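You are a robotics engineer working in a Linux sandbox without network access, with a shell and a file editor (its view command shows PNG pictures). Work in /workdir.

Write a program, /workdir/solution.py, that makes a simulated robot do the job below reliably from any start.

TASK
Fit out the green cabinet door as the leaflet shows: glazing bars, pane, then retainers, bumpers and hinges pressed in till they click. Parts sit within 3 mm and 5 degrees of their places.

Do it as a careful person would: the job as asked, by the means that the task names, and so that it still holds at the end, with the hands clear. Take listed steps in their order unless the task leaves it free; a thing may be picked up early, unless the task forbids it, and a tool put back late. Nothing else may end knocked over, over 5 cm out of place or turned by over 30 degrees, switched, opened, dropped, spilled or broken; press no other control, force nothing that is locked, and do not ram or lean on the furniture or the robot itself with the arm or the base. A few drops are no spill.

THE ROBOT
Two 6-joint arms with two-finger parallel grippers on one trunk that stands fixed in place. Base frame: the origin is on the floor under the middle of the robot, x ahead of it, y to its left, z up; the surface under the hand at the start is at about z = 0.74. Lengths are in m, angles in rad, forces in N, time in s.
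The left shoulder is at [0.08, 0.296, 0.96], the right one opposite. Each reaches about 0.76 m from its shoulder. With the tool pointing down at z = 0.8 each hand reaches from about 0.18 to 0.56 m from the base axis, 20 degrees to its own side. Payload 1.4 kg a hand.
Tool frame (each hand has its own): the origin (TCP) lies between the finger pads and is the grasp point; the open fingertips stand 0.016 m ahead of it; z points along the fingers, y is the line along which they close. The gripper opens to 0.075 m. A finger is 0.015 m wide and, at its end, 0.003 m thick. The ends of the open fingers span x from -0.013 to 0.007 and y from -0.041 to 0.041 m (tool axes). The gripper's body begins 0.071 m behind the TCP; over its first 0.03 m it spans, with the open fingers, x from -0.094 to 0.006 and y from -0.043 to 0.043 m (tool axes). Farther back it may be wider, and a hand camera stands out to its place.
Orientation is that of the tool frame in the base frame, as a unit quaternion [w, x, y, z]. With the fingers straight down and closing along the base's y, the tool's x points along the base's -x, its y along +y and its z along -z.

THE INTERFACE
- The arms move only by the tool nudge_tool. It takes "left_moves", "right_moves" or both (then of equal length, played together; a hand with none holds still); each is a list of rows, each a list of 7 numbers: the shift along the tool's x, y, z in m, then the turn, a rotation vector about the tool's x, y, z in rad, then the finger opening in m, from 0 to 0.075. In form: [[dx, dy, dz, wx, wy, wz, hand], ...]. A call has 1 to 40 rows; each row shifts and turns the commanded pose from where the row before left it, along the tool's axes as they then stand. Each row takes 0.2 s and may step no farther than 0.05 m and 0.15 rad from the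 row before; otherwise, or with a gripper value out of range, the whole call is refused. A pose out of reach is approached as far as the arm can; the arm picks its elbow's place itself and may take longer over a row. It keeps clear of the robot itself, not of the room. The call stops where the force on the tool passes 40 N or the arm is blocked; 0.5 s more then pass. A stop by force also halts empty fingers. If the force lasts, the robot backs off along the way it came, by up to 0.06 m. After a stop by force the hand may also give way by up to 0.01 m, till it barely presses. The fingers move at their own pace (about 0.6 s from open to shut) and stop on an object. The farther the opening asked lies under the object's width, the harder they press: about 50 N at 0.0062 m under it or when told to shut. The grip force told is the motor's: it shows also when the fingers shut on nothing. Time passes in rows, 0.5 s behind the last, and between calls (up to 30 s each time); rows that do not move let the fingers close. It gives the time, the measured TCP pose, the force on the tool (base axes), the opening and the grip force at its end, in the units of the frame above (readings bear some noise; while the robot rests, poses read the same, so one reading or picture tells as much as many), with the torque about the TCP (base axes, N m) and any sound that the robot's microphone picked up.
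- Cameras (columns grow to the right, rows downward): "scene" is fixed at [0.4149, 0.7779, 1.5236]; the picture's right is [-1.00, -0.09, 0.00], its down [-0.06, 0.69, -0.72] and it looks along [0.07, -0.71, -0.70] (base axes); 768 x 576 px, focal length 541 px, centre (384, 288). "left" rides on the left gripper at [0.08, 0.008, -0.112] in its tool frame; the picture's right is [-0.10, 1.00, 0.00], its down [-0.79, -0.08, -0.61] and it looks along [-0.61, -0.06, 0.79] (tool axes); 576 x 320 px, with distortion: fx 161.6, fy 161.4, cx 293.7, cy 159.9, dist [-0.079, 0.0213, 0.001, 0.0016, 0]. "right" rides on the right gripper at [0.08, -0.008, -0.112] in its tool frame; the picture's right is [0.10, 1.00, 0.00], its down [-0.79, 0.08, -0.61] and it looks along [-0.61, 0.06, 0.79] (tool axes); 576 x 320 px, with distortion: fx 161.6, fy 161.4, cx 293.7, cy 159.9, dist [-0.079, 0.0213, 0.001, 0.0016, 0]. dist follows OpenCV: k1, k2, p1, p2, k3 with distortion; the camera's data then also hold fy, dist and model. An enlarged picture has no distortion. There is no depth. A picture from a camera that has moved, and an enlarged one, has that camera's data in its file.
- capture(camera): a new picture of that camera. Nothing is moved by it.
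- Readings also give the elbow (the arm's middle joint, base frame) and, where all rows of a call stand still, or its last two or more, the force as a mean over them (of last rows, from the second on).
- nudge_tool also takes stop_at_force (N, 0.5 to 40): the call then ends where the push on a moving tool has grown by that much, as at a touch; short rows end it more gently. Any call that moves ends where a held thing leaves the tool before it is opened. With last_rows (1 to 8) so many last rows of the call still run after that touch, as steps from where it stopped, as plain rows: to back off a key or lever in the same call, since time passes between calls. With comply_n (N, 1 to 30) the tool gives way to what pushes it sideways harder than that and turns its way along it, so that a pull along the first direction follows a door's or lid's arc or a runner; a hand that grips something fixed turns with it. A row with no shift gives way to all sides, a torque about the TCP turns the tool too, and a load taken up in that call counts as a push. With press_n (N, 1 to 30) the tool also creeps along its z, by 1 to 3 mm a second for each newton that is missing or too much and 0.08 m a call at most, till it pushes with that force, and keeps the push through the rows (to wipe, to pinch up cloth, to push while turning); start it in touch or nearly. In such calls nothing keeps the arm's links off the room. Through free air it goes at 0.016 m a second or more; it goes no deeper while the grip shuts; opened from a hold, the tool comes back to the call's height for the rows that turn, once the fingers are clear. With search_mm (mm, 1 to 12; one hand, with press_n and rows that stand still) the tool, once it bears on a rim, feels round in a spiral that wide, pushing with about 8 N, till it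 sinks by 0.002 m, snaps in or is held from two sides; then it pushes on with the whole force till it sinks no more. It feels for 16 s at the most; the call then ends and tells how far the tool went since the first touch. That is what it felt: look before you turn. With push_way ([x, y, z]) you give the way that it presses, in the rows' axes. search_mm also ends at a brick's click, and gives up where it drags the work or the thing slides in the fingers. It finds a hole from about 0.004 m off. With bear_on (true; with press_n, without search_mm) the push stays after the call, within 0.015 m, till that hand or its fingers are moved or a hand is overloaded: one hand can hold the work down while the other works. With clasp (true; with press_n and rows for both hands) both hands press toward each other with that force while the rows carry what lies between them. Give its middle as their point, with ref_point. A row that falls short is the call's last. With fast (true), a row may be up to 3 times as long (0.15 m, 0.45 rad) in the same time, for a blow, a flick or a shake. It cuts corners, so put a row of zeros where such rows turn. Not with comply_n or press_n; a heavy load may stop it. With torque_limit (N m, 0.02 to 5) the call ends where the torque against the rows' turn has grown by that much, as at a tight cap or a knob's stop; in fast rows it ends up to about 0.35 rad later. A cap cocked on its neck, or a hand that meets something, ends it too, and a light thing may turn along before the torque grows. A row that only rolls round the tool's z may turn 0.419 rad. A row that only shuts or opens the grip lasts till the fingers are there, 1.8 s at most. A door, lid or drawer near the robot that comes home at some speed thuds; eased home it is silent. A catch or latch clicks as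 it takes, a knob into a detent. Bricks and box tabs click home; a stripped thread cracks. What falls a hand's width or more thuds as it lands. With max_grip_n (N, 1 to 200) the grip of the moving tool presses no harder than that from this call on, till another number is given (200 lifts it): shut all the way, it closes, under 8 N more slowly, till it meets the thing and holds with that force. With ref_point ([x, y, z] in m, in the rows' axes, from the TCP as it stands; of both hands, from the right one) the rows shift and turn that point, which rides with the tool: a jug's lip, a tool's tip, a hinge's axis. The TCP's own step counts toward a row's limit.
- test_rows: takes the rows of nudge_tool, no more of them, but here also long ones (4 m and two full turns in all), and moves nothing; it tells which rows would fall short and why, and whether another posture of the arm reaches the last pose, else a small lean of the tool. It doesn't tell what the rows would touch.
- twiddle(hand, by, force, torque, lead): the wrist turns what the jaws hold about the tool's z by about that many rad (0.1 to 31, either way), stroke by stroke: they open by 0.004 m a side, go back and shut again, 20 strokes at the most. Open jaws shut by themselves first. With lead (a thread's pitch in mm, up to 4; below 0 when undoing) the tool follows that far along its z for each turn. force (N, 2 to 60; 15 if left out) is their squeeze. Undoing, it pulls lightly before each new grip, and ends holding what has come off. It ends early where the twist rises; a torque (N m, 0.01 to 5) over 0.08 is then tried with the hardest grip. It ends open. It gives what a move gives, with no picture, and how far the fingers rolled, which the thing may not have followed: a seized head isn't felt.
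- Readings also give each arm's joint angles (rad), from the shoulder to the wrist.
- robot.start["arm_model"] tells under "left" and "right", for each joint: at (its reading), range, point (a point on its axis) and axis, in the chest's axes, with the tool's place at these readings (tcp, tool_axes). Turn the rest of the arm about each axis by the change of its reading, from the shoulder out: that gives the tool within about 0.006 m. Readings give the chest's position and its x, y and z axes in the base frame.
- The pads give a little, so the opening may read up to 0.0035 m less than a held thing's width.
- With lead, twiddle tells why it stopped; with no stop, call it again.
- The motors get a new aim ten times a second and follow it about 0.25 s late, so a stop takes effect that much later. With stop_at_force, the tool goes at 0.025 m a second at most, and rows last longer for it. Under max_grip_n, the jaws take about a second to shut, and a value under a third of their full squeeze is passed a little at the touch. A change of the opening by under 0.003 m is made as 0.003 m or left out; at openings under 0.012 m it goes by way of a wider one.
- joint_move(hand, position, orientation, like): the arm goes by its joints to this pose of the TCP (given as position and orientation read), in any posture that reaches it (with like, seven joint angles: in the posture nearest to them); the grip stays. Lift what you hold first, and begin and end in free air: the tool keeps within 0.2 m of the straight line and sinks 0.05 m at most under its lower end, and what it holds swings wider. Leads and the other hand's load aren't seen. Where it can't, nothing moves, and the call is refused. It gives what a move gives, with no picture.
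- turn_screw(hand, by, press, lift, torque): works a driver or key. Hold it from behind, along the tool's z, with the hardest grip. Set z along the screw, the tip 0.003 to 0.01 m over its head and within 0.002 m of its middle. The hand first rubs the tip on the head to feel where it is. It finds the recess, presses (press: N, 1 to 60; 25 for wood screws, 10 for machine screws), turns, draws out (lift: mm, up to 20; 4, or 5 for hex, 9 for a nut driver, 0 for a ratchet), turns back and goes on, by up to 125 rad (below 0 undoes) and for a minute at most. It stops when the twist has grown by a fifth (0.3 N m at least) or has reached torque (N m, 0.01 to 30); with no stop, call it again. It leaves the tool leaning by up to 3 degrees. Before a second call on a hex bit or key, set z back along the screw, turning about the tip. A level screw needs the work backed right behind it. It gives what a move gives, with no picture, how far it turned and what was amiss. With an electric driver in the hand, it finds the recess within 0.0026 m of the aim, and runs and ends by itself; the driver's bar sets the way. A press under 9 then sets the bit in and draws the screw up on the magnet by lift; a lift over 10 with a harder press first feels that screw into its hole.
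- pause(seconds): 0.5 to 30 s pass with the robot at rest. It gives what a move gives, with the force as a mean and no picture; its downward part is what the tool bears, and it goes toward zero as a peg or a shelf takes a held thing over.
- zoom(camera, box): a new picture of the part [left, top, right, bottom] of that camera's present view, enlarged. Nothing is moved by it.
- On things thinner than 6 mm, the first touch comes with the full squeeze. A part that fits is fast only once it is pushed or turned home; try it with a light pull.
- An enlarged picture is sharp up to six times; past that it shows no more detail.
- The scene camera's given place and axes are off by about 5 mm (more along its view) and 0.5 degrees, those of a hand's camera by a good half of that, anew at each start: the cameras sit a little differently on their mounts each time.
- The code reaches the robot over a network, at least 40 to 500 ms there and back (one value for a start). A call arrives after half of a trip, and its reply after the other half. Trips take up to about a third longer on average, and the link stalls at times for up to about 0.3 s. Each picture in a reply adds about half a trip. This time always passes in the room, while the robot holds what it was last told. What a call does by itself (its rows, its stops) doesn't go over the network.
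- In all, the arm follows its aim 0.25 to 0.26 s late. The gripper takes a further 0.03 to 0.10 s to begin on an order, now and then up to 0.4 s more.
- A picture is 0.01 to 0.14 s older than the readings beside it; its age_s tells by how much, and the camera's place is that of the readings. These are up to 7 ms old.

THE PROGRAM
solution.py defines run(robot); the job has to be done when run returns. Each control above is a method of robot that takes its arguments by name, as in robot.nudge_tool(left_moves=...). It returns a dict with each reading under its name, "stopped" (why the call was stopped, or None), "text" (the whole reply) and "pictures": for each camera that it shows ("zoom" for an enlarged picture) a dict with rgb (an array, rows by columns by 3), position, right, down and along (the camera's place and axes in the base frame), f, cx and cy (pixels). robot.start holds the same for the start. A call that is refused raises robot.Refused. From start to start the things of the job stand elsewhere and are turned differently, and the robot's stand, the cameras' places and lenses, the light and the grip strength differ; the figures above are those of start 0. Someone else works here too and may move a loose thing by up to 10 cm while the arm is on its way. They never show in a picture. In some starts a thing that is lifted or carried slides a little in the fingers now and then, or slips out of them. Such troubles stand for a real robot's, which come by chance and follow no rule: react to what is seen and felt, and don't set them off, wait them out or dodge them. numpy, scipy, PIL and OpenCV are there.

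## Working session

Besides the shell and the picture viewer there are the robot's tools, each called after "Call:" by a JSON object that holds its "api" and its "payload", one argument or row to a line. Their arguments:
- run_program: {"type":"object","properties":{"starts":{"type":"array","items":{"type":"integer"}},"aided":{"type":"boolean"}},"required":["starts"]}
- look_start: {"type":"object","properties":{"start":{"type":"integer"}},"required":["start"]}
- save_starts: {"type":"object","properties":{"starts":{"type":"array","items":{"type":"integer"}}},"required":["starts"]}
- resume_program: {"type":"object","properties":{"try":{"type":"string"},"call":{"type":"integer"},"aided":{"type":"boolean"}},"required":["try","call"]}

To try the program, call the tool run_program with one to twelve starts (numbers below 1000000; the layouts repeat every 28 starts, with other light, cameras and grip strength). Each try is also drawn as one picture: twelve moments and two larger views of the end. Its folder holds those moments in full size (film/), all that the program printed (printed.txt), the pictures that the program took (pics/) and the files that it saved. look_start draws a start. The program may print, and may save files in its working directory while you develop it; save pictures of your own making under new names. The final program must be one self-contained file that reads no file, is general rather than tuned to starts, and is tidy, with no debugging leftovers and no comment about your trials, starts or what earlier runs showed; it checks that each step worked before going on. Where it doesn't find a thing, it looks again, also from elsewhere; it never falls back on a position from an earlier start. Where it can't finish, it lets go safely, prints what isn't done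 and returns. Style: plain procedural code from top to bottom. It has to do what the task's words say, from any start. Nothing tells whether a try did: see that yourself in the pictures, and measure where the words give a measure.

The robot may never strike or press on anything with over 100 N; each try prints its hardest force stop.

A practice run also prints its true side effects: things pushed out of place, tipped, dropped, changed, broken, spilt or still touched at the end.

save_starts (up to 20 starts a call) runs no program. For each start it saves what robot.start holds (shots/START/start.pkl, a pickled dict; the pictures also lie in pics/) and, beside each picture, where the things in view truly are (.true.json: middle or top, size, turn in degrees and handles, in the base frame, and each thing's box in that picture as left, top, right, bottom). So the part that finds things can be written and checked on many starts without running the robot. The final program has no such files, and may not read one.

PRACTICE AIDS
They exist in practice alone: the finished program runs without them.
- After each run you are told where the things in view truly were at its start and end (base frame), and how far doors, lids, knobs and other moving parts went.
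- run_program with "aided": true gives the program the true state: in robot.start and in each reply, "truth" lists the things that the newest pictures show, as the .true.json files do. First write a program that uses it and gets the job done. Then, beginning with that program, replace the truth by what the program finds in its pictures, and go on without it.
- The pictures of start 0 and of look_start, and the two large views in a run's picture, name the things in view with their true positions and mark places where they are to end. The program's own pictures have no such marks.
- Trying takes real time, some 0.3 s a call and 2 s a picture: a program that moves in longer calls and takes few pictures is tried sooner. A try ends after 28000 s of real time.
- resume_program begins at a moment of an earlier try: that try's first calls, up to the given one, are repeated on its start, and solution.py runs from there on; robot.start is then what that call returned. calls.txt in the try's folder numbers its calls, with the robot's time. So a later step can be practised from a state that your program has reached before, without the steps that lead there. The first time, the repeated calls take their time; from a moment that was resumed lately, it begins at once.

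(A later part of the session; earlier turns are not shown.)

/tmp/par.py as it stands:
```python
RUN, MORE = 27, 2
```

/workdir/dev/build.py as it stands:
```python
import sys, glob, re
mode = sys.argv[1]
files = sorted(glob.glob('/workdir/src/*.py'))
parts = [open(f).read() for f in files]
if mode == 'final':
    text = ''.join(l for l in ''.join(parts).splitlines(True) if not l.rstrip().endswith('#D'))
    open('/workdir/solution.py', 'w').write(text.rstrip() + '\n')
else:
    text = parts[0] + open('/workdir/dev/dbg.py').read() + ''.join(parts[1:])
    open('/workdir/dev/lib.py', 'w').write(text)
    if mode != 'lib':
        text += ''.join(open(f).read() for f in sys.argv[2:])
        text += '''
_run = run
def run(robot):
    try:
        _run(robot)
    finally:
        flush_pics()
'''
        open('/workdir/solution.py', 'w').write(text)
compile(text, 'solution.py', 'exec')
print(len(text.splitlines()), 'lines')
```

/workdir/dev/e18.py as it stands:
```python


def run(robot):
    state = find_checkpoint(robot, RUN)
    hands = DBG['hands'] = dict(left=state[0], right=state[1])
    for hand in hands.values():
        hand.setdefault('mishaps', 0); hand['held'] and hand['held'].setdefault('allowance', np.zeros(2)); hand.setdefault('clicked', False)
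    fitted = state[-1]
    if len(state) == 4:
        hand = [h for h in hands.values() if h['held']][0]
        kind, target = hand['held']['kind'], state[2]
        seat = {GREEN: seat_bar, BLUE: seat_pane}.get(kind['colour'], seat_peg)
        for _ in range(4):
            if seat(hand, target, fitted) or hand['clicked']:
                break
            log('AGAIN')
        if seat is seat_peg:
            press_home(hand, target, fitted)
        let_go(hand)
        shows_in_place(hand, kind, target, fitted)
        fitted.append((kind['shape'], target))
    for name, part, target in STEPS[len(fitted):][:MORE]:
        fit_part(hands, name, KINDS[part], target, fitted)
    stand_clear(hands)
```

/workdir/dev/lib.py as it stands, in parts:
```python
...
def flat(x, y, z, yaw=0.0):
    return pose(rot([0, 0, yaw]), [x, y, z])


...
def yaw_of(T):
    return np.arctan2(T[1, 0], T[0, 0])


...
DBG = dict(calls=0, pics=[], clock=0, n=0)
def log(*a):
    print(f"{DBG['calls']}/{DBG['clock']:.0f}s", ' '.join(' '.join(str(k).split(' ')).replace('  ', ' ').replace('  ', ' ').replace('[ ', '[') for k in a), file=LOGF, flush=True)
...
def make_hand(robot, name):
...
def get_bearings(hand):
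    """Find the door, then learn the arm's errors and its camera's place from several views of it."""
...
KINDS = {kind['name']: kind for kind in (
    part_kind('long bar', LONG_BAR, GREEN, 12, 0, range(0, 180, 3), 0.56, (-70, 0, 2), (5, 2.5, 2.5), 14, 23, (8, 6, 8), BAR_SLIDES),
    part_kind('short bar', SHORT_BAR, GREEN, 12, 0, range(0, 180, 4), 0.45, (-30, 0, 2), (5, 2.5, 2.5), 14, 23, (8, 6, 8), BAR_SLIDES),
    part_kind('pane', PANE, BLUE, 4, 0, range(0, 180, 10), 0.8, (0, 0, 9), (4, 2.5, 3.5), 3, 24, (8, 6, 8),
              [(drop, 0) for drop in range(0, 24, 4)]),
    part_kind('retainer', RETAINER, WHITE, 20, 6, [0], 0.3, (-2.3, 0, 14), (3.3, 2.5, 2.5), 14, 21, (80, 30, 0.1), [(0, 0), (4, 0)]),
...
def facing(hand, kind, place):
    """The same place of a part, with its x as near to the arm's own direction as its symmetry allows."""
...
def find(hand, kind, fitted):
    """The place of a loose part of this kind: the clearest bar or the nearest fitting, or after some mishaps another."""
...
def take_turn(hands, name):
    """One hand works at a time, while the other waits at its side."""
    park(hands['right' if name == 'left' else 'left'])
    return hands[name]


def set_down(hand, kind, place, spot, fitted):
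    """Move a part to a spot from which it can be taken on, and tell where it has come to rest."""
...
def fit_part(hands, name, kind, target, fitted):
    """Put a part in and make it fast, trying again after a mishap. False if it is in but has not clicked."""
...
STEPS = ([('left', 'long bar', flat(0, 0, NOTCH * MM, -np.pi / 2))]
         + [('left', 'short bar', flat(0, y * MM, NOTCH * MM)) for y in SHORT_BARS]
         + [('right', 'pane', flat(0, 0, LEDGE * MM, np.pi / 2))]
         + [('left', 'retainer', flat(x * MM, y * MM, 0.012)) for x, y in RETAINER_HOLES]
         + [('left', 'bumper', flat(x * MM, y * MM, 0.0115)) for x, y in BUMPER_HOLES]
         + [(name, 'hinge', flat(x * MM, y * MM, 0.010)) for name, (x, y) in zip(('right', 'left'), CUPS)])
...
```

```bash
cd /workdir; cat src/f_pick.py src/g_fit.py; cat dev/dbg.py
```

```text
# ---------------------------------------------------------------- finding and picking up

def part_kind(name, shape, colour, level, rest, yaws, proof, grip, leeway, width, opening, wobble, slides):
    """level: the height of its coloured face; rest: the height at which it waits; proof: the share of its edges that
    must show; grip: where the fingertips go, give or take the leeway; wobble: by how much it may roll, pitch and yaw
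    as it is gripped; slides: how it may sink and pitch in the fingers later on."""
    return dict(name=name, shape=shape, colour=colour, level=level * MM, rest=rest * MM, yaws=np.radians(yaws),
                proof=proof, grip=np.array(grip) * MM, leeway=np.array(leeway) * MM, width=width * MM,
                opening=opening * MM, wobble=np.array(wobble) * 1e-3, slides=np.array(slides) * [MM, 1],
                corners=np.vstack([solid['corners'] for solid in shape]))


BAR_SLIDES = [(drop, pitch) for drop in (0, 5) for pitch in (0, 0.12, 0.25)]
KINDS = {kind['name']: kind for kind in (
    part_kind('long bar', LONG_BAR, GREEN, 12, 0, range(0, 180, 3), 0.56, (-70, 0, 2), (5, 2.5, 2.5), 14, 23, (8, 6, 8), BAR_SLIDES),
    part_kind('short bar', SHORT_BAR, GREEN, 12, 0, range(0, 180, 4), 0.45, (-30, 0, 2), (5, 2.5, 2.5), 14, 23, (8, 6, 8), BAR_SLIDES),
    part_kind('pane', PANE, BLUE, 4, 0, range(0, 180, 10), 0.8, (0, 0, 9), (4, 2.5, 3.5), 3, 24, (8, 6, 8),
              [(drop, 0) for drop in range(0, 24, 4)]),
    part_kind('retainer', RETAINER, WHITE, 20, 6, [0], 0.3, (-2.3, 0, 14), (3.3, 2.5, 2.5), 14, 21, (80, 30, 0.1), [(0, 0), (4, 0)]),
    part_kind('bumper', BUMPER, GREY, 24, 6, [0], 0.3, (-2.3, 0, 13.5), (3.3, 2.5, 2.5), 16, 24, (60, 30, 0.1), [(0, 0), (4, 0)]),
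    part_kind('hinge', HINGE, METAL, 13.5, 0, range(0, 360, 12), 0.3, (4, 0, 36), (4, 2.5, 6), 18, 30, (10, 10, 10),
              [(drop, 0) for drop in range(0, 48, 6)]))}
CARRY = 0.1   # how high a part is lifted
CLEAR = 0.16  # the height of the fingertips at which an empty hand may travel
SURVEY_VIEWS = ((0.38, 0.3, 0.97, 0, 8), (0.48, 0.3, 0.97, 0, 18), (0.52, 0.38, 0.97, 10, 22), (0.3, 0.26, 0.97, 0, 0),
                (0.44, 0.16, 0.98, -20, 15), (0.3, 0.02, 0.97, -20, 0))


def surroundings(hand, fitted):
    """The gripper, the door and the parts fitted to it, as the camera sees them."""
    T = inv(camera(hand))
    return own_bodies(hand) + [(DOOR, T)] + [(shape, T @ place) for shape, place in fitted]


def over_door(place):
    return abs(place[0, 3]) < 0.13 and abs(place[1, 3]) < 0.18


def facing(hand, kind, place):
    """The same place of a part, with its x as near to the arm's own direction as its symmetry allows."""
    yaw, out = yaw_of(place), outward(hand, place[:3, 3])
    if len(kind['yaws']) == 1:
        yaw = out
    elif kind['name'] != 'hinge' and np.cos(yaw - out) < 0:
        yaw += np.pi
    return flat(*place[:3, 3], yaw)


def sight_part(hand, kind, guess, pictures, fitted, reaches, steps=()):
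    """The fit of a resting part near the guess, with its pose in the door's frame."""
    eye = camera(hand)
    spread = [0.008, 0.008, 0.002, 0.005, 0.005, 0.1 if len(kind['yaws']) > 1 else 1e-4]
    riders = [(BLOCK_TOP, np.eye(4))] if kind['rest'] and not over_door(guess) else []
    others = surroundings(hand, fitted)
    fit = match(pictures, kind['shape'], inv(eye) @ guess, spread, others, reaches, riders)
    if fit['weakest'] < kind['proof'] + 0.1:
        fit = search(pictures, kind['shape'], fit, inv(eye) @ guess, spread, others, reaches, steps, riders)
    log('  part', round(fit['share'], 2), fit['count'], (eye @ fit['pose'])[:3, 3] * 1e3, between(guess, eye @ fit['pose']) * 1e3, round(fit['weakest'], 2))  #D
    return dict(fit, pose=eye @ fit['pose'])


def find(hand, kind, fitted):
    """The place of a loose part of this kind: the clearest bar or the nearest fitting, or after some mishaps another."""
    for view in SURVEY_VIEWS:
        travel(hand, from_base(hand, *view))
        height, width = hand['lens']['rgb'].shape[:2]
        picture = snap(hand, [width / 4, 0, 3 * width / 4, height / 2])
        found = []
        for place, score in candidates(picture, camera(hand), kind['shape'], kind['colour'], kind['level'], kind['yaws'],
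                                       own_bodies(hand), 0.002, 6):
            if score > 0.5 and not over_door(place):
                fit = sight_part(hand, kind, raised(place, kind['rest']), [picture], fitted, (8, 5, 3, 2))
                if (score > 0.7 or score + fit['weakest'] > 1.38) and fit['share'] > 0.65 and fit['count'] >= 10:
                    found.append(fit)
        if kind['colour'] == GREEN:
            found.sort(key=lambda fit: -fit['weakest'])
        else:
            found.sort(key=lambda fit: np.linalg.norm(fit['pose'][:2, 3] - foot_of(hand)))
        if found:
            return found[hand['mishaps'] // 2 % len(found)]['pose']
    raise Trouble('no %s was found' % kind['name'])


def grasp_of(kind, place, tilt):
    return leaning(apply(place, kind['grip']), yaw_of(place), tilt)


def choose_tilt(hand, kind, places, least):
    """The least lean of the tool with which the arm reaches the part at all these places, or None."""
    for tilt in np.radians(range(least, 70)):
        grasps = [raised(grasp_of(kind, place, tilt), height) for place in places for height in (0, CARRY)]
        if all(solve(hand, grasp, hand['at'], BENT) is not None for grasp in grasps):
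            return tilt
    return None


def choose_grasp(hand, kind, place, target, leans=(29,)):
    """A grip that serves at both places, or None. Near the robot's body the gripper has no room:
    it then takes a round part from the side, and a bar farther out."""
    place = facing(hand, kind, place)
    ways = [(kind, place)]
    if len(kind['yaws']) == 1:
        ways += [(kind, place @ flat(0, 0, 0, hand['side'] * turn)) for turn in (0.25, 0.5, 0.75, 1)]
    elif kind['colour'] == GREEN:
        ways += [(dict(kind, grip=kind['grip'] + [0.05, 0, 0]), place)]
    for least in leans:
        for kind, place in ways:
            tilt = choose_tilt(hand, kind, [place, target], least)
            if tilt and has_room(hand, [grasp_of(kind, place @ flat(-0.015, 0, height), tilt) for height in (CARRY, -0.01)]):
                return kind, place, tilt
    return None


def sight_held(hand, pictures, fitted):
    """Correct the hand's idea of how the part sits in its fingers. A large change needs strong evidence."""
    held = hand['held']
    others = surroundings(dict(hand, held=None), fitted)
    kind, guess = held['kind'], inv(hand['mount']) @ held['grasped']
    shape = [solid for solid in kind['shape'] if solid['look'] != GLASS]
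    pivot, wobble = kind['grip'] + 0.005 * UP, kind['wobble']
    fit = slid = match(pictures, shape, guess, spread_about(pivot, [0.001, 0.0007, 0.0005, *wobble]), others, (10, 6, 3, 2))
    if fit['share'] < 0.85:
        loose = spread_about(pivot, [0.003, 0.001, 0.003, *wobble + [0, 0.05 * (kind['colour'] != BLUE), 0]])
        starts = [tipped(guess, pivot, -drop * UP, [0, pitch, 0]) for drop, pitch in kind['slides']]
        slid = best_of(match(pictures, shape, start, loose, others, (20, 12, 8, 5, 3, 2)) for start in starts)
    log('  held', round(fit['share'], 2), fit['count'], between(guess, fit['pose']) * 1e3, 'slid', round(slid['share'], 2), slid['count'], between(guess, slid['pose']) * 1e3)  #D
    if slid['share'] > max(fit['share'] + 0.1, np.clip(2 * fit['share'], 0.4, 0.85)) and slid['count'] > 1.1 * fit['count'] + 5:
        log('SLID', kind['name'], between(guess, slid['pose']) * 1e3)  #D
        held['pose'] = held['grasped'] = hand['mount'] @ slid['pose']
        if kind['colour'] == GREEN and between(guess, slid['pose'])[2] < -0.003:
            raise Trouble('the %s has slid too far in the fingers' % kind['name'])
    elif fit['share'] > 0.4:
        held['pose'] = hand['mount'] @ fit['pose']


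def held_pose(hand):
    return tool(hand) @ hand['held']['pose']


def holding_at(hand, place):
    """The tool's pose that puts the held part at this place."""
    return place @ inv(hand['held']['pose'])


def check_hold(hand):
    kind = hand['held']['kind']
    if not 0.7 * kind['width'] - 0.001 < hand['width'] < kind['width'] + 0.002:
        hand['held'] = None
        raise Trouble('the %s is not in the fingers' % kind['name'])


def carry(hand, target):
    """Take the held part over a place. The wide pane goes by a spot nearer the robot, to have room to turn."""
    source = hand['held']['source']
    if hand['held']['kind']['name'] == 'pane' and source[0, 3] > -0.03:
        travel(hand, holding_at(hand, flat(-0.04, source[1, 3], CARRY, yaw_of(source))))
    travel(hand, drawn_in(hand, holding_at(hand, raised(target, CARRY))))
    check_hold(hand)


def look_again(hand, kind, place, tilt, height, fitted):
    """Hover over a resting part and tell its place anew."""
    hover(hand, raised(grasp_of(kind, place, tilt), height))
    if over_door(place):
        sight_door(hand, fitted, [whole_view(hand)])
    pictures = [close_up(hand, apply(place, kind['corners']), 12)]
    steps = np.diag([0.008, 0.005, 0.004, 0, 0, 0])[[2, 0, 1]] * (0.5 if height < 0.02 else 1)
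    fit = sight_part(hand, kind, place, pictures, fitted, (20, 12, 8, 5, 3)[height < 0.02:], steps)
    if fit['weakest'] < kind['proof']:
        raise Trouble('the %s is no longer where it was' % kind['name'])
    return flat(*fit['pose'][:3, 3], yaw_of(fit['pose']))


def take_hold(hand, kind, place, target, fitted):
    """Close in on a resting part, looking twice on the way, and grip it."""
    choice = choose_grasp(hand, kind, place, target, (29, 18, 8))
    if choice is None:
        raise Trouble('the %s is out of reach' % kind['name'])
    kind, place, tilt = choice
    log('PICK', hand['name'], kind['name'], place[:3, 3] * 1e3, 'yaw', round(np.degrees(yaw_of(place))), 'tilt', round(np.degrees(tilt)))  #D
    if hand['grip'] != kind['opening']:
        set_grip(hand, kind['opening'])
    travel(hand, raised(grasp_of(kind, place, tilt), CARRY))
    place = look_again(hand, kind, place, tilt, 0.055 if kind['name'] == 'hinge' else 0.035, fitted)
    allowance = np.zeros(3)
    for height, ease in ((0.007, 1), (0.012, 1), (0.012, 1.15), (0.012, 1.4)):
        place = look_again(hand, kind, place, tilt, height, fitted)
        come_down(hand, grasp_of(kind, place @ flat(*allowance), tilt), FINGERTIP, 0.006, 0.0005)
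        miss = apply(inv(place) @ tool(hand), FINGERTIP) - kind['grip']
        log('  grasp miss', miss * 1e3)  #D
        if (np.abs(miss) < ease * kind['leeway']).all():
            break
        allowance = np.clip(allowance - 0.5 * miss, -0.003, 0.003)
    else:
        raise Trouble('the fingers would not settle round the %s' % kind['name'])
    local = inv(tool(hand)) @ place
    set_grip(hand, 0.0)
    log('  width', hand['width'], hand['reply'][hand['name'] + '_grip_force'], local[:3, 3] * 1e3)  #D
    pitch = np.arctan2(local[0, 2], local[2, 2])
    local = pose(rot([0, pitch, 0]), local[:3, 3] * [1, 0, 1])
    hand['held'] = dict(kind=kind, pose=local, grasped=local, source=place, allowance=np.array([-0.0007, 0]))
    check_hold(hand)
    return grasp_of(kind, place, tilt)


def pick(hand, kind, place, target, fitted):
    """Lift a part from its place, in a grip with which it can be set on the target."""
    grasp = take_hold(hand, kind, place, target, fitted)
    glide(hand, raised(grasp, 0.03))
    glide(hand, raised(grasp, CARRY), 0.02)
    check_hold(hand)
    corners = apply(held_pose(hand), kind['corners'])
    sight_held(hand, [close_up(hand, np.r_[corners, corners - 0.6 * kind['slides'][-1, 0] * UP], 12)], fitted)
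    log('  up', apply(held_pose(hand), centre_of(kind)) * 1e3, round(np.degrees(lean_of(held_pose(hand)))), 'truth', true_part(kind['name'], held_pose(hand)[:3, 3]))  #D
    if held_pose(hand)[2, 3] < CARRY - 0.01:
        rise(hand, CARRY - held_pose(hand)[2, 3])


# ---------------------------------------------------------------- fitting

def misfit(hand, target, points):
    """How far these points of the held part are from their places, along the target's axes."""
    return apply(inv(target) @ held_pose(hand), points) - points


def look_over(hand, target, fitted):
    """Correct the hand's pose by the door, and the held part's pose by what shows of it."""
    check_hold(hand)
    corners = hand['held']['kind']['corners']
    near = np.clip(corners, [-1, -0.035, 0], [0.03, 0.035, 1])
    pictures = [whole_view(hand), close_up(hand, np.r_[apply(held_pose(hand), near), apply(raised(target, 0.012), near)], 6)]
    sight_door(hand, fitted, pictures)
    sight_held(hand, pictures[1:], fitted)
    log('  at', between(target, held_pose(hand)) * 1e3, 'truth', true_part(hand['held']['kind']['name'], held_pose(hand)[:3, 3]), 'est', apply(held_pose(hand), centre_of(hand['held']['kind'])) * 1e3, round(np.degrees(lean_of(held_pose(hand)))))  #D


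def watch(hand, target, points, fitted):
    """The misfit of these points by a new picture."""
    sight_door(hand, fitted, [whole_view(hand)], (0.002, 0.008), (5, 3, 2))
    return misfit(hand, target, points)


def push(hand, target, point, force):
    """The load with which a point of the held part pushes with a force, along the target's axes."""
    return load_for(hand, apply(hand['held']['pose'], point), target[:3, :3] @ force)


def lean(hand, place, load):
    """Ease the held part toward a place against what it touches."""
    q = reach(hand, holding_at(hand, place))
    aim = q + load + (DEAD_BAND + BACKLASH) * np.clip((q - links(hand)) / 0.002, -1, 1)
    if not play(hand, np.linspace(hand['aim'], aim, 7)[1:]):
        raise Trouble('the %s arm was stopped' % hand['name'])
    check_hold(hand)


def land(hand, place, point, fitted, target, above=0.016):
    """Hover over a place, look, and set this point of the held part down on it."""
    hover(hand, holding_at(hand, raised(place, above)))
    look_over(hand, target, fitted)
    come_down(hand, holding_at(hand, place), apply(hand['held']['pose'], point), above - 0.004, 0.004)


def work_in(hand, target, fitted, point, depth, weight, spots, stance):
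    """Rub a point of the held part to and fro under a light weight, from spot to spot, till it has sunk to the depth.

    stance gives the part's place and any further load for the point's height and the number of the rub.
    """
    free = np.abs(spots).max(0) > 0
    spots, spot, way, grade, gentle, level = list(np.array(spots) * MM), None, np.zeros(2), 0, 0.75, np.inf
    for rub in range(20):
        off = watch(hand, target, point, fitted)
        log('  work', grade * way, off * 1e3, true_part(hand['held']['kind']['name'], held_pose(hand)[:3, 3]))  #D
        aside = np.linalg.norm(off[:2] * free)
        if hand['clicked'] or off[2] < depth or aside > 0.01:
            return hand['clicked'] or aside < 0.004
        ahead = 0 if spot is None else way @ (spot - off[:2])
        if off[2] < level - 0.0015:
            grade = 0
        elif ahead > 0 and grade < 1.9:
            grade = max(grade + 0.25, gentle)
        elif spots:
            spot = -MM * unit(off[:2] * free) if spot is None else spots.pop(0)
            gentle *= 0.6 if ahead < -0.002 else 1
            way, grade = unit((spot - off[:2]) * free), gentle
        else:
            break
        level = off[2]
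        place, load = stance(max(level - 0.002, 0), rub if grade else 0)
        lean(hand, place, load + push(hand, target, point, weight * np.r_[grade * way, -1 + 0.6 * max(grade - 1, 0)]))
    return False


def seat_bar(hand, target, fitted):
    """Near end first: slide it into its notch and draw it against the rebate, then swing the far end into its own."""
    kind = hand['held']['kind']
    far, middle = np.array([kind['corners'][:, 0].max(), 0, 0]), np.zeros(3)
    near, spots, on_top = -far, [(0, 2), (0, -2.5), (0, 4), (0, -4)], kind['name'] == 'short bar'

    def lying(x, near_height, far_height):
        return tipped(target, near, [x, 0, near_height], [0, (near_height - far_height) / (2 * far[0]), 0])

    def near_down(height, rub):
        return lying(-0.001, height, 0.026), push(hand, target, near, [-0.8, 0, 0])

    def far_down(height, rub):
        if on_top and height < 0.0115:
            return lying(0, 0.012 - height, height), push(hand, target, near, [3 * (-1) ** rub * (rub > 0), 0, -1.3])
        return lying(0, 0, height), push(hand, target, near, [-0.7, 0, -2.2])

    land(hand, lying(0.0028, 0.012, 0.026), near, fitted, target)
    if not work_in(hand, target, fitted, near, 0.003, 2.2, spots, near_down):
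        return False
    for draw in (2, 3.5, 5):
        if misfit(hand, target, near)[0] > 0.0018:
            lean(hand, lying(0, 0, 0.026), push(hand, target, near, [-draw, 0, -1]))
            watch(hand, target, near, fitted)
            log('  draw', misfit(hand, target, near) * 1e3)  #D
    if misfit(hand, target, near)[0] > 0.004:
        return False
    if not work_in(hand, target, fitted, far, 0.0085 if on_top else 0.003, 0.1 / far[0], spots, far_down):
        return False
    if on_top:
        # The bar now lies level on the long one: shake it in its play till their laps meet.
        for x, y in ((0, 0), (3, 3), (-3, -3), (3, -3), (-3, 3), (4.5, 4.5), (-4.5, -4.5), (4.5, -4.5), (-4.5, 4.5)):
            if misfit(hand, target, middle)[2] > 0.003:
                lean(hand, raised(target, 0.002), push(hand, target, middle, [x, y, -2.2]))
                watch(hand, target, middle, fitted)
                log('  shake', x, y, *misfit(hand, target, np.array([near, far])) * 1e3, true_part('bar', target[:3, 3]))  #D
    else:
        # The short bars come down tipped, which shifts their laps outward, so leave this bar on the far side of its play.
        lean(hand, target, push(hand, target, kind['grip'], -UP) + push(hand, target, middle, [0, 2.5, 0]))
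    lean(hand, target, push(hand, target, kind['grip'], -3 * UP))
    off = watch(hand, target, np.array([near, far, kind['grip']]), fitted)
    log('  seated', *off * 1e3, true_part('bar', target[:3, 3]))  #D
    return off[:2, 2].max() < 0.004 and off[2, 2] < 0.0026


def seat_pane(hand, target, fitted):
    """One corner first: draw it into the rebate's corner, then lower the rest."""
    corners = np.array([[-129, 79, 0], [-129, -79, 0], [129, 79, 0], [129, -79, 0]]) * MM
    inward, tip = np.array([-1, 1, 0]), np.array([-0.04, -0.025, 0])
    land(hand, tipped(target, corners[0], -0.004 * inward, tip), corners[0], fitted, target, 0.025)
    log('  landed', *misfit(hand, target, corners) * 1e3)  #D
    for force in (0.9, 1.7, 2.4):
        lean(hand, tipped(target, corners[0], 0.001 * inward, tip), push(hand, target, corners[0], force * inward - 1.1 * UP))
        log('  drawn', *misfit(hand, target, corners) * 1e3)  #D
    for turn in (0, 0.015, -0.015, 0):
        load = push(hand, target, corners[0], (2 if turn else 1) * inward) + push(hand, target, np.zeros(3), -2.6 * UP)
        lean(hand, tipped(target, corners[0], 0.001 * inward, [0, 0, turn]), load)
        log('  level', *misfit(hand, target, corners) * 1e3)  #D
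    lean(hand, target, push(hand, target, np.zeros(3), -2.6 * UP))
    off = watch(hand, target, corners, fitted)
    log('  seen', *off * 1e3, true_part('pane', target[:3, 3]))  #D
    return off[:, 2].max() < 0.0035


def seat_peg(hand, target, fitted):
    """Lower a retainer, bumper or hinge into its hole, as far as it goes freely."""
    foot, rim = np.zeros(3), TOP * MM - target[2, 3]
    spots = [(2.5, 0), (-2.5, 0), (0, 2), (0, -2), (4.5, 0), (-4.5, 0)]

    def upright(height, rub):
        return target @ flat(0, 0, height, 0.025 * np.sin(rub * np.pi / 2)), 0

    held = hand['held']
    land(hand, target @ flat(*held['allowance'], rim), foot, fitted, target, 0.012)
    held['allowance'] = np.clip(held['allowance'] - 0.5 * misfit(hand, target, foot)[:2], -0.003, 0.003)
    return work_in(hand, target, fitted, foot, rim / 2, 2, spots, upright)


def press_home(hand, target, fitted):
    """Press the held part down in short pulses of growing force until it clicks."""
    off = watch(hand, target, np.zeros(3), fitted)
    point = apply(hand['held']['pose'], hand['held']['kind']['grip'][2] * UP)
    q, load = reach(hand, raised(tool(hand), -off[2])), load_for(hand, point, -UP)
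    per_newton = gap(chain(hand, q)[0], chain(hand, q + load)[0])
    step = min(0.042 / np.linalg.norm(per_newton[:3]), 0.13 / np.linalg.norm(per_newton[3:]))
    for force in (16, 23, 30, 37, 44, 51):
        if hand['clicked']:
            return
        # A soft arm that bears hard for long counts as blocked, so the harder pulses are the quicker ones.
        fast = force > 25
        ramp = np.linspace(1, force, int(force / step / (3 if fast else 1)) + 2)
        if not play(hand, [q + load * f for f in np.r_[ramp, ramp[::-1]]], fast):
            reset_aim(hand, q)
        log('  press', round(force), len(ramp), misfit(hand, target, np.zeros(3)) * 1e3, hand['width'], true_part(hand['held']['kind']['name'], target[:3, 3]))  #D
        check_hold(hand)


def let_go(hand):
    """Take the load off, open the fingers and rise clear."""
    opening = hand['held']['kind']['opening'] if hand['held'] else max(hand['grip'], 0.03)
    play(hand, [hand['q']])
    hand['held'] = None
    set_grip(hand, opening)
    rise(hand, 0.035)


def put_back(hand):
    """Return the held part to where it was taken from."""
    source = hand['held']['source']
    rise(hand, max(CARRY - held_pose(hand)[2, 3], 0.01))
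    carry(hand, source)
    hover(hand, holding_at(hand, raised(source, 0.02)))
    come_down(hand, holding_at(hand, source), FINGERTIP, 0.014, 0.002)
    let_go(hand)


def shows_in_place(hand, kind, target, fitted):
    pictures = [whole_view(hand), close_up(hand, apply(target, kind['corners']), 12)]
    sight_door(hand, fitted + [(kind['shape'], target)], pictures)
    spread = [0.001, 0.001, 0.0005, 0.003, 0.003, 0.01 if len(kind['yaws']) > 1 else 1e-4]
    fit = match(pictures[1:], kind['shape'], inv(camera(hand)) @ target, spread, surroundings(hand, fitted), (5, 3, 2))
    off = between(target, camera(hand) @ fit['pose'])
    log('INSPECT', kind['name'], round(fit['share'], 2), round(fit['weakest'], 2), fit['count'], off * 1e3, true_part(kind['name'], target[:3, 3]))  #D
    return fit['share'] > 0.45 and np.linalg.norm(off[:3]) < 0.003


import pickle, time, os
np.set_printoptions(precision=1, suppress=True, linewidth=220)
LOGF = open('log.txt' if os.path.exists('.link') else os.devnull, 'a')
DBG = dict(calls=0, pics=[], clock=0, n=0)
def log(*a):
    print(f"{DBG['calls']}/{DBG['clock']:.0f}s", ' '.join(' '.join(str(k).split(' ')).replace('  ', ' ').replace('  ', ' ').replace('[ ', '[') for k in a), file=LOGF, flush=True)
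def note_reply(hand, reply):
    hand['reply'] = reply
    if 'truth' in reply: DBG['truth'] = reply['truth']
    if 'arm_model' in reply: return
    DBG['calls'] += 1; DBG['clock'] = reply['clock']
    extra = [l for l in reply['text'].split('\n') if not l.startswith(('left_', 'right_', 'chest', 'clock', 'left joints', 'right joints', 'stops so far', 'stopped in'))]
    if extra or reply['stopped']: log('  !!', reply['stopped'], extra)
def note_picture(hand, picture, shot):
    DBG['calls'] += 1
    picture['dbg'] = {}; picture['n'] = DBG['calls']
    os.makedirs('my', exist_ok=True)
    pickle.dump(dict(raw=cv2.imencode('.png', shot['rgb'])[1], f=picture['f'], centre=picture['centre'], hand=dump_hand(hand)), open(f"my/{DBG['calls']:04d}.pkl", 'wb'))
    DBG['pics'].append(picture); flush_pics(8)
def dump_hand(hand):
    d = {k: v for k, v in hand.items() if k not in ('robot', 'reply')}
    d['lens'] = dict(d['lens'], rgb=np.broadcast_to(np.uint8(0), d['lens']['rgb'].shape[:2] + (0,)))
    return d
def draw(picture, k=1.5):
    im = cv2.resize(np.clip(picture['rgb'], 0, 255).astype(np.uint8)[..., ::-1], None, fx=k, fy=k, interpolation=cv2.INTER_CUBIC)
    for d in picture['dbg'].values():
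        for u, v, ok in zip(*d):
            cv2.circle(im, tuple(np.round(((u + .5) * k - .5) * 8).astype(int)), 7, (0, 255, 0) if ok and np.linalg.norm(u - v) < 1.5 else (0, 0, 255), -1, cv2.LINE_AA, 3)
    return im
def flush_pics(keep=0):
    while len(DBG['pics']) > keep:
        p = DBG['pics'].pop(0); cv2.imwrite(f"my/{p['n']:04d}.jpg", draw(p), [cv2.IMWRITE_JPEG_QUALITY, 88])
def load_pic(path):
    d = pickle.load(open(path, 'rb'))
    return dict(rgb=(cv2.imdecode(d['raw'], 1) * d['hand']['gain']).astype(np.float32), f=d['f'], centre=d['centre'], dbg={}), d['hand']


def checkpoint(tag, *state):
    pickle.dump((DBG['calls'], [dump_hand(s) if isinstance(s, dict) and 'robot' in s else s for s in state]), open(f'ck_{tag}.pkl', 'wb'))
    log('CHECKPOINT', tag, DBG['calls'])
def restore(robot, path):
    DBG['calls'], state = pickle.load(open(path, 'rb'))
    for s in state:
        if isinstance(s, dict) and 'mount' in s:
            s['robot'] = robot
            if s['held']: s['held']['kind'] = KINDS[s['held']['kind']['name']]; s['held'].setdefault('grasped', s['held']['pose'])
    return state
def true_part(name, near):
    things = [t for t in DBG.get('truth', []) if name.split()[-1] in t['name']]
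    if not things: return None
    t = min(things, key=lambda t: np.linalg.norm(np.array(t['centre']) - [0.535, -0.05, 0.74] - near))
    return '%.0f %.0f %.0f y%.0f t%.0f' % (*(np.array(t['centre']) - [0.535, -0.05, 0.74]) * 1e3, t['yaw'], t['tilt'])
def find_checkpoint(robot, run):
    import glob
    best = None
    for f in glob.glob(f'/workdir/runs/{run:03d}_start*/ck_*.pkl'):
        for s in pickle.load(open(f, 'rb'))[1]:
            if isinstance(s, dict) and 'mount' in s:
                d = np.abs(np.array(robot.start[s['name'] + '_joint angles'])[JOINTS] - s['q']).max()
                if best is None or d < best[0]: best = (d, f)
                break
    log('restore', best)
    return restore(robot, best[1])
def centre_of(kind):
    c = kind['corners']; return (c.min(0) + c.max(0)) / 2
```

View /workdir/start0/pics/000_scene.png

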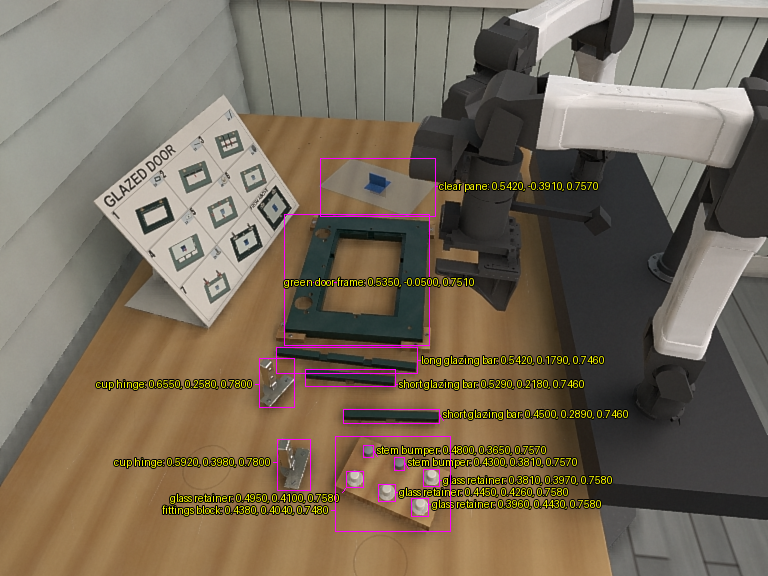

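```bash
cd /workdir; grep -h "PICK\|TROUBLE" runs/034_start67/log.txt | cut -c1-200 | head -20; cat dev/sum.sh dev/res.sh
```

```text
28/43s PICK left long bar [-128.2 260.1 -1. ] yaw 2 tilt 37
33/53s TROUBLE the long bar is no longer where it was ['-207 308 6 y3 t0', '11 219 6 y-88 t0', '-61 341 6 y-101 t0']
43/70s TROUBLE no long bar was found ['-207 308 6 y3 t0', '11 219 6 y-88 t0', '-61 341 6 y-101 t0']
46/73s TROUBLE the long bar is out of reach ['-207 308 6 y3 t0', '11 219 6 y-88 t0', '-61 341 6 y-101 t0']
54/87s TROUBLE no long bar was found ['-207 308 6 y3 t0', '11 219 6 y-88 t0', '-61 341 6 y-101 t0']
62/100s TROUBLE no long bar was found ['-207 308 6 y3 t0', '11 219 6 y-88 t0', '-61 341 6 y-101 t0']
70/113s TROUBLE no long bar was found ['-207 308 6 y3 t0', '11 219 6 y-88 t0', '-61 341 6 y-101 t0']
78/126s TROUBLE no long bar was found ['-207 308 6 y3 t0', '11 219 6 y-88 t0', '-61 341 6 y-101 t0']
86/139s TROUBLE no long bar was found ['-207 308 6 y3 t0', '11 219 6 y-88 t0', '-61 341 6 y-101 t0']
94/153s TROUBLE no long bar was found ['-207 308 6 y3 t0', '11 219 6 y-88 t0', '-61 341 6 y-101 t0']
102/166s TROUBLE no long bar was found ['-207 308 6 y3 t0', '11 219 6 y-88 t0', '-61 341 6 y-101 t0']
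#!/bin/bash
# usage: sum.sh RUN [pattern]
for d in $(ls -d /workdir/runs/$(printf %03d $1)_* | sort -V); do echo "== $(basename $d) $(tail -1 $d/log.txt | cut -d' ' -f1)"; grep "${2:-DONE\|TROUBLE\|AGAIN\|CRASH\|SLID\|Error\|!! [^N]}" $d/log.txt | cut -c1-${3:-130}; done
#!/bin/bash
# usage: res.sh RUN MORE   -> solution.py that resumes from a checkpoint of RUN and does MORE further steps
echo "RUN, MORE = $1, $2" > /tmp/par.py; cd /workdir; python3 dev/build.py dev dev/e18.py /tmp/par.py
```

```bash
cd /workdir; cat > dev/e21.py <<'EOF'

def run(robot):
    hands = DBG['hands'] = {name: make_hand(robot, name) for name in ('left', 'right')}
    fitted = []
    hand = take_turn(hands, 'left')
    get_bearings(hand)
    rng = np.random.default_rng(int(abs(robot.start['left_position'][0]) * 1e5))
    for k, (name, part, target) in enumerate(STEPS[:3]):
        if k < 2:
            try:
                kind = KINDS[part]
                place = find(hand, kind, fitted)
                place = facing(hand, kind, place)
                spot = flat(rng.uniform(-0.225, -0.19) - 0.02 * k, rng.uniform(0.25, 0.31), 0, yaw_of(place) + rng.uniform(-0.2, 0.2))
                log('MOVE', part, spot[:3, 3] * 1e3, round(np.degrees(yaw_of(spot))))
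                set_down(hand, dict(kind, grip=np.array([0.02, 0, 0.002])), place, spot, fitted)
            except Trouble as t:
                log('SETUP TROUBLE', t)
        fit_part(hands, name, KINDS[part], target, fitted)
EOF
python3 dev/build.py dev dev/e21.py
```

```text
1499 lines
```

Call:
{"api": "run_program", "payload": {
  "starts": [67,59,60,62,64,68],
  "aided": true
}}

```text
start 67: the program ran to its end; ended at 475 s after 347 calls; force stops 0; side effects: none; picture: runs/036_start67/film.png
truly, at the start (base frame, m): long glazing bar middle [0.409, 0.208, 0.746], turned 2.0 degrees; short glazing bar middle [0.546, 0.169, 0.746], turned -88.0 degrees; short glazing bar middle [0.474, 0.291, 0.746], turned -101.0 degrees; clear pane middle [0.496, -0.365, 0.757], turned 14.0 degrees; glass retainer middle [0.414, 0.412, 0.758], turned -89.0 degrees; glass retainer middle [0.466, 0.413, 0.758], turned -89.0 degrees; glass retainer middle [0.518, 0.413, 0.758], turned -89.0 degrees; glass retainer middle [0.415, 0.364, 0.758], turned -89.0 degrees; stem bumper middle [0.467, 0.365, 0.757], turned -89.0 degrees; stem bumper middle [0.518, 0.365, 0.757], turned -89.0 degrees; cup hinge middle [0.653, 0.265, 0.78], turned -96.0 degrees; cup hinge middle [0.662, 0.363, 0.78], turned -123.0 degrees; green door frame middle [0.535, -0.05, 0.751], turned -90.0 degrees; fittings block middle [0.466, 0.389, 0.748], turned -89.0 degrees
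truly, at the end (base frame, m): long glazing bar middle [0.535, -0.049, 0.751], turned -90.0 degrees; short glazing bar middle [0.534, -0.009, 0.751], turned -90.0 degrees; short glazing bar middle [0.535, -0.09, 0.751], turned -90.0 degrees; clear pane middle [0.496, -0.365, 0.757], turned 14.0 degrees; glass retainer middle [0.414, 0.412, 0.758], turned -89.0 degrees; glass retainer middle [0.466, 0.413, 0.758], turned -89.0 degrees; glass retainer middle [0.518, 0.413, 0.758], turned -89.0 degrees; cup hinge middle [0.662, 0.363, 0.78], turned -123.0 degrees; green door frame middle [0.534, -0.049, 0.751], turned -90.0 degrees; leaflet middle [0.846, -0.104, 0.873], turned -86.0 degrees; fittings block middle [0.466, 0.389, 0.748], turned -89.0 degrees

start 59: the program ran to its end; ended at 408 s after 307 calls; force stops 0; side effects: none; picture: runs/036_start59/film.png
truly, at the start (base frame, m): long glazing bar middle [0.521, 0.196, 0.746], turned -2.0 degrees; short glazing bar middle [0.516, 0.153, 0.746], turned -90.0 degrees; short glazing bar middle [0.457, 0.291, 0.746], turned -85.0 degrees; clear pane middle [0.436, -0.38, 0.757], turned -5.0 degrees; glass retainer middle [0.39, 0.4, 0.758], turned -92.0 degrees; glass retainer middle [0.442, 0.398, 0.758], turned -92.0 degrees; glass retainer middle [0.494, 0.396, 0.758], turned -92.0 degrees; glass retainer middle [0.388, 0.352, 0.758], turned -92.0 degrees; stem bumper middle [0.44, 0.35, 0.757], turned -92.0 degrees; stem bumper middle [0.492, 0.348, 0.757], turned -92.0 degrees; cup hinge middle [0.711, 0.227, 0.78], turned -79.0 degrees; cup hinge middle [0.61, 0.361, 0.78], turned -91.0 degrees; fittings block middle [0.441, 0.374, 0.748], turned -92.0 degrees; green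 door frame middle [0.535, -0.05, 0.751], turned -90.0 degrees
truly, at the end (base frame, m): long glazing bar middle [0.534, -0.049, 0.751], turned -90.0 degrees; short glazing bar middle [0.534, -0.008, 0.751], turned -90.0 degrees; short glazing bar middle [0.534, -0.09, 0.751], turned -90.0 degrees; clear pane middle [0.436, -0.38, 0.757], turned -5.0 degrees; glass retainer middle [0.39, 0.4, 0.758], turned -92.0 degrees; glass retainer middle [0.442, 0.398, 0.758], turned -92.0 degrees; glass retainer middle [0.494, 0.396, 0.758], turned -92.0 degrees; glass retainer middle [0.388, 0.352, 0.758], turned -92.0 degrees; stem bumper middle [0.44, 0.35, 0.757], turned -92.0 degrees; stem bumper middle [0.492, 0.348, 0.757], turned -92.0 degrees; cup hinge middle [0.711, 0.227, 0.78], turned -79.0 degrees; cup hinge middle [0.61, 0.361, 0.78], turned -91.0 degrees; green door frame middle [0.534, -0.049, 0.751], turned -90.0 degrees; leaflet middle [0.875, -0.08, 0.873], turned -84.0 degrees; fittings block middle [0.441, 0.374, 0.748], turned -92.0 degrees

start 60: the program ran to its end; ended at 482 s after 353 calls; force stops 0; side effects: none; picture: runs/036_start60/film.png
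truly, at the start (base frame, m): long glazing bar middle [0.538, 0.188, 0.746], turned 1.0 degrees; short glazing bar middle [0.502, 0.253, 0.746], turned -86.0 degrees; short glazing bar middle [0.483, 0.318, 0.746], turned -92.0 degrees; clear pane middle [0.459, -0.384, 0.757], turned 7.0 degrees; glass retainer middle [0.38, 0.435, 0.758], turned -99.0 degrees; glass retainer middle [0.432, 0.427, 0.758], turned -99.0 degrees; glass retainer middle [0.483, 0.419, 0.758], turned -99.0 degrees; glass retainer middle [0.373, 0.388, 0.758], turned -99.0 degrees; stem bumper middle [0.424, 0.38, 0.757], turned -99.0 degrees; stem bumper middle [0.475, 0.371, 0.757], turned -99.0 degrees; cup hinge middle [0.626, 0.266, 0.78], turned -77.0 degrees; cup hinge middle [0.672, 0.382, 0.78], turned -102.0 degrees; fittings block middle [0.428, 0.403, 0.748], turned -99.0 degrees; green door frame middle [0.535, -0.05, 0.751], turned -90.0 degrees
truly, at the end (base frame, m): long glazing bar middle [0.534, -0.05, 0.751], turned -90.0 degrees; short glazing bar middle [0.535, -0.091, 0.751], turned -90.0 degrees; short glazing bar middle [0.535, -0.009, 0.751], turned -90.0 degrees; clear pane middle [0.459, -0.384, 0.757], turned 7.0 degrees; glass retainer middle [0.38, 0.435, 0.758], turned -99.0 degrees; glass retainer middle [0.432, 0.427, 0.758], turned -99.0 degrees; glass retainer middle [0.483, 0.419, 0.758], turned -99.0 degrees; glass retainer middle [0.373, 0.388, 0.758], turned -99.0 degrees; stem bumper middle [0.424, 0.38, 0.757], turned -99.0 degrees; stem bumper middle [0.475, 0.371, 0.757], turned -99.0 degrees; cup hinge middle [0.626, 0.266, 0.78], turned -77.0 degrees; cup hinge middle [0.672, 0.382, 0.78], turned -102.0 degrees; green door frame middle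 [0.535, -0.05, 0.751], turned -90.0 degrees; leaflet middle [0.802, -0.13, 0.873], turned -91.0 degrees

start 62: the program ran to its end; ended at 409 s after 305 calls; force stops 0; side effects: none; picture: runs/036_start62/film.png
truly, at the start (base frame, m): long glazing bar middle [0.491, 0.185, 0.746], turned 0.0 degrees; short glazing bar middle [0.485, 0.25, 0.746], turned -94.0 degrees; short glazing bar middle [0.501, 0.3, 0.746], turned -86.0 degrees; clear pane middle [0.536, -0.375, 0.757], turned -15.0 degrees; glass retainer middle [0.401, 0.411, 0.758], turned -80.0 degrees; glass retainer middle [0.452, 0.42, 0.758], turned -80.0 degrees; glass retainer middle [0.503, 0.429, 0.758], turned -80.0 degrees; glass retainer middle [0.41, 0.363, 0.758], turned -80.0 degrees; stem bumper middle [0.461, 0.373, 0.757], turned -80.0 degrees; stem bumper middle [0.512, 0.382, 0.757], turned -80.0 degrees; cup hinge middle [0.7, 0.268, 0.78], turned -76.0 degrees; cup hinge middle [0.657, 0.357, 0.78], turned -106.0 degrees; green door frame middle [0.535, -0.05, 0.751], turned -90.0 degrees; fittings block middle [0.457, 0.396, 0.748], turned -80.0 degrees
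truly, at the end (base frame, m): long glazing bar middle [0.534, -0.049, 0.751], turned -90.0 degrees; short glazing bar middle [0.535, -0.009, 0.751], turned -90.0 degrees; short glazing bar middle [0.534, -0.09, 0.751], turned -90.0 degrees; clear pane middle [0.536, -0.375, 0.757], turned -15.0 degrees; glass retainer middle [0.401, 0.411, 0.758], turned -80.0 degrees; glass retainer middle [0.452, 0.42, 0.758], turned -80.0 degrees; glass retainer middle [0.503, 0.429, 0.758], turned -80.0 degrees; glass retainer middle [0.41, 0.363, 0.758], turned -80.0 degrees; stem bumper middle [0.461, 0.373, 0.757], turned -80.0 degrees; stem bumper middle [0.512, 0.382, 0.757], turned -80.0 degrees; cup hinge middle [0.7, 0.268, 0.78], turned -76.0 degrees; cup hinge middle [0.657, 0.357, 0.78], turned -106.0 degrees; green door frame middle [0.534, -0.049, 0.751], turned -90.0 degrees; leaflet middle [0.83, -0.037, 0.873], turned -95.0 degrees; fittings block middle [0.457, 0.396, 0.748], turned -80.0 degrees

start 64: the program ran to its end; ended at 501 s after 375 calls; force stops 0; side effects: none; picture: runs/036_start64/film.png
truly, at the start (base frame, m): long glazing bar middle [0.538, 0.179, 0.746], turned 1.0 degrees; short glazing bar middle [0.498, 0.254, 0.746], turned -86.0 degrees; short glazing bar middle [0.482, 0.306, 0.746], turned -93.0 degrees; clear pane middle [0.536, -0.371, 0.757], turned -12.0 degrees; glass retainer middle [0.459, 0.408, 0.758], turned -90.0 degrees; glass retainer middle [0.511, 0.408, 0.758], turned -90.0 degrees; glass retainer middle [0.563, 0.408, 0.758], turned -90.0 degrees; glass retainer middle [0.459, 0.36, 0.758], turned -90.0 degrees; stem bumper middle [0.511, 0.36, 0.757], turned -90.0 degrees; stem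 bumper middle [0.563, 0.36, 0.757], turned -90.0 degrees; cup hinge middle [0.669, 0.266, 0.78], turned -112.0 degrees; cup hinge middle [0.626, 0.366, 0.78], turned -101.0 degrees; fittings block middle [0.511, 0.384, 0.748], turned -90.0 degrees; green door frame middle [0.535, -0.05, 0.751], turned -90.0 degrees
truly, at the end (base frame, m): long glazing bar middle [0.534, -0.049, 0.751], turned -90.0 degrees; short glazing bar middle [0.534, -0.008, 0.751], turned -90.0 degrees; short glazing bar middle [0.535, -0.091, 0.751], turned -90.0 degrees; clear pane middle [0.536, -0.371, 0.757], turned -12.0 degrees; glass retainer middle [0.459, 0.408, 0.758], turned -90.0 degrees; glass retainer middle [0.511, 0.408, 0.758], turned -90.0 degrees; glass retainer middle [0.563, 0.408, 0.758], turned -90.0 degrees; glass retainer middle [0.459, 0.36, 0.758], turned -90.0 degrees; stem bumper middle [0.511, 0.36, 0.757], turned -90.0 degrees; stem bumper middle [0.563, 0.36, 0.757], turned -90.0 degrees; cup hinge middle [0.669, 0.266, 0.78], turned -112.0 degrees; cup hinge middle [0.626, 0.366, 0.78], turned -101.0 degrees; green door frame middle [0.534, -0.049, 0.751], turned -90.0 degrees; leaflet middle [0.879, -0.09, 0.873], turned -81.0 degrees; fittings block middle [0.511, 0.384, 0.748], turned -90.0 degrees

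start 68: the program ran to its end; ended at 520 s after 346 calls; force stops 0; side effects: none; picture: runs/036_start68/film.png
truly, at the start (base frame, m): long glazing bar middle [0.52, 0.194, 0.746], turned 4.0 degrees; short glazing bar middle [0.51, 0.247, 0.746], turned -82.0 degrees; short glazing bar middle [0.497, 0.317, 0.746], turned -107.0 degrees; clear pane middle [0.43, -0.381, 0.757], turned 22.0 degrees; glass retainer middle [0.451, 0.433, 0.758], turned -90.0 degrees; glass retainer middle [0.503, 0.433, 0.758], turned -90.0 degrees; glass retainer middle [0.555, 0.433, 0.758], turned -90.0 degrees; glass retainer middle [0.451, 0.385, 0.758], turned -90.0 degrees; stem bumper middle [0.503, 0.385, 0.757], turned -90.0 degrees; stem bumper middle [0.555, 0.385, 0.757], turned -90.0 degrees; cup hinge middle [0.702, 0.256, 0.78], turned -106.0 degrees; cup hinge middle [0.674, 0.364, 0.78], turned -85.0 degrees; fittings block middle [0.503, 0.409, 0.748], turned -90.0 degrees; green door frame middle [0.535, -0.05, 0.751], turned -90.0 degrees
truly, at the end (base frame, m): long glazing bar middle [0.534, -0.05, 0.751], turned -90.0 degrees; short glazing bar middle [0.534, -0.091, 0.751], turned -90.0 degrees; short glazing bar middle [0.534, -0.009, 0.751], turned -90.0 degrees; clear pane middle [0.43, -0.381, 0.757], turned 22.0 degrees; glass retainer middle [0.451, 0.433, 0.758], turned -90.0 degrees; glass retainer middle [0.503, 0.433, 0.758], turned -90.0 degrees; glass retainer middle [0.555, 0.433, 0.758], turned -90.0 degrees; glass retainer middle [0.451, 0.385, 0.758], turned -90.0 degrees; stem bumper middle [0.503, 0.385, 0.757], turned -90.0 degrees; stem bumper middle [0.555, 0.385, 0.757], turned -90.0 degrees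; cup hinge middle [0.702, 0.256, 0.78], turned -106.0 degrees; cup hinge middle [0.674, 0.364, 0.78], turned -85.0 degrees; green door frame middle [0.534, -0.05, 0.751], turned -90.0 degrees; leaflet middle [0.863, -0.103, 0.873], turned -101.0 degrees; fittings block middle [0.503, 0.409, 0.748], turned -90.0 degrees
```

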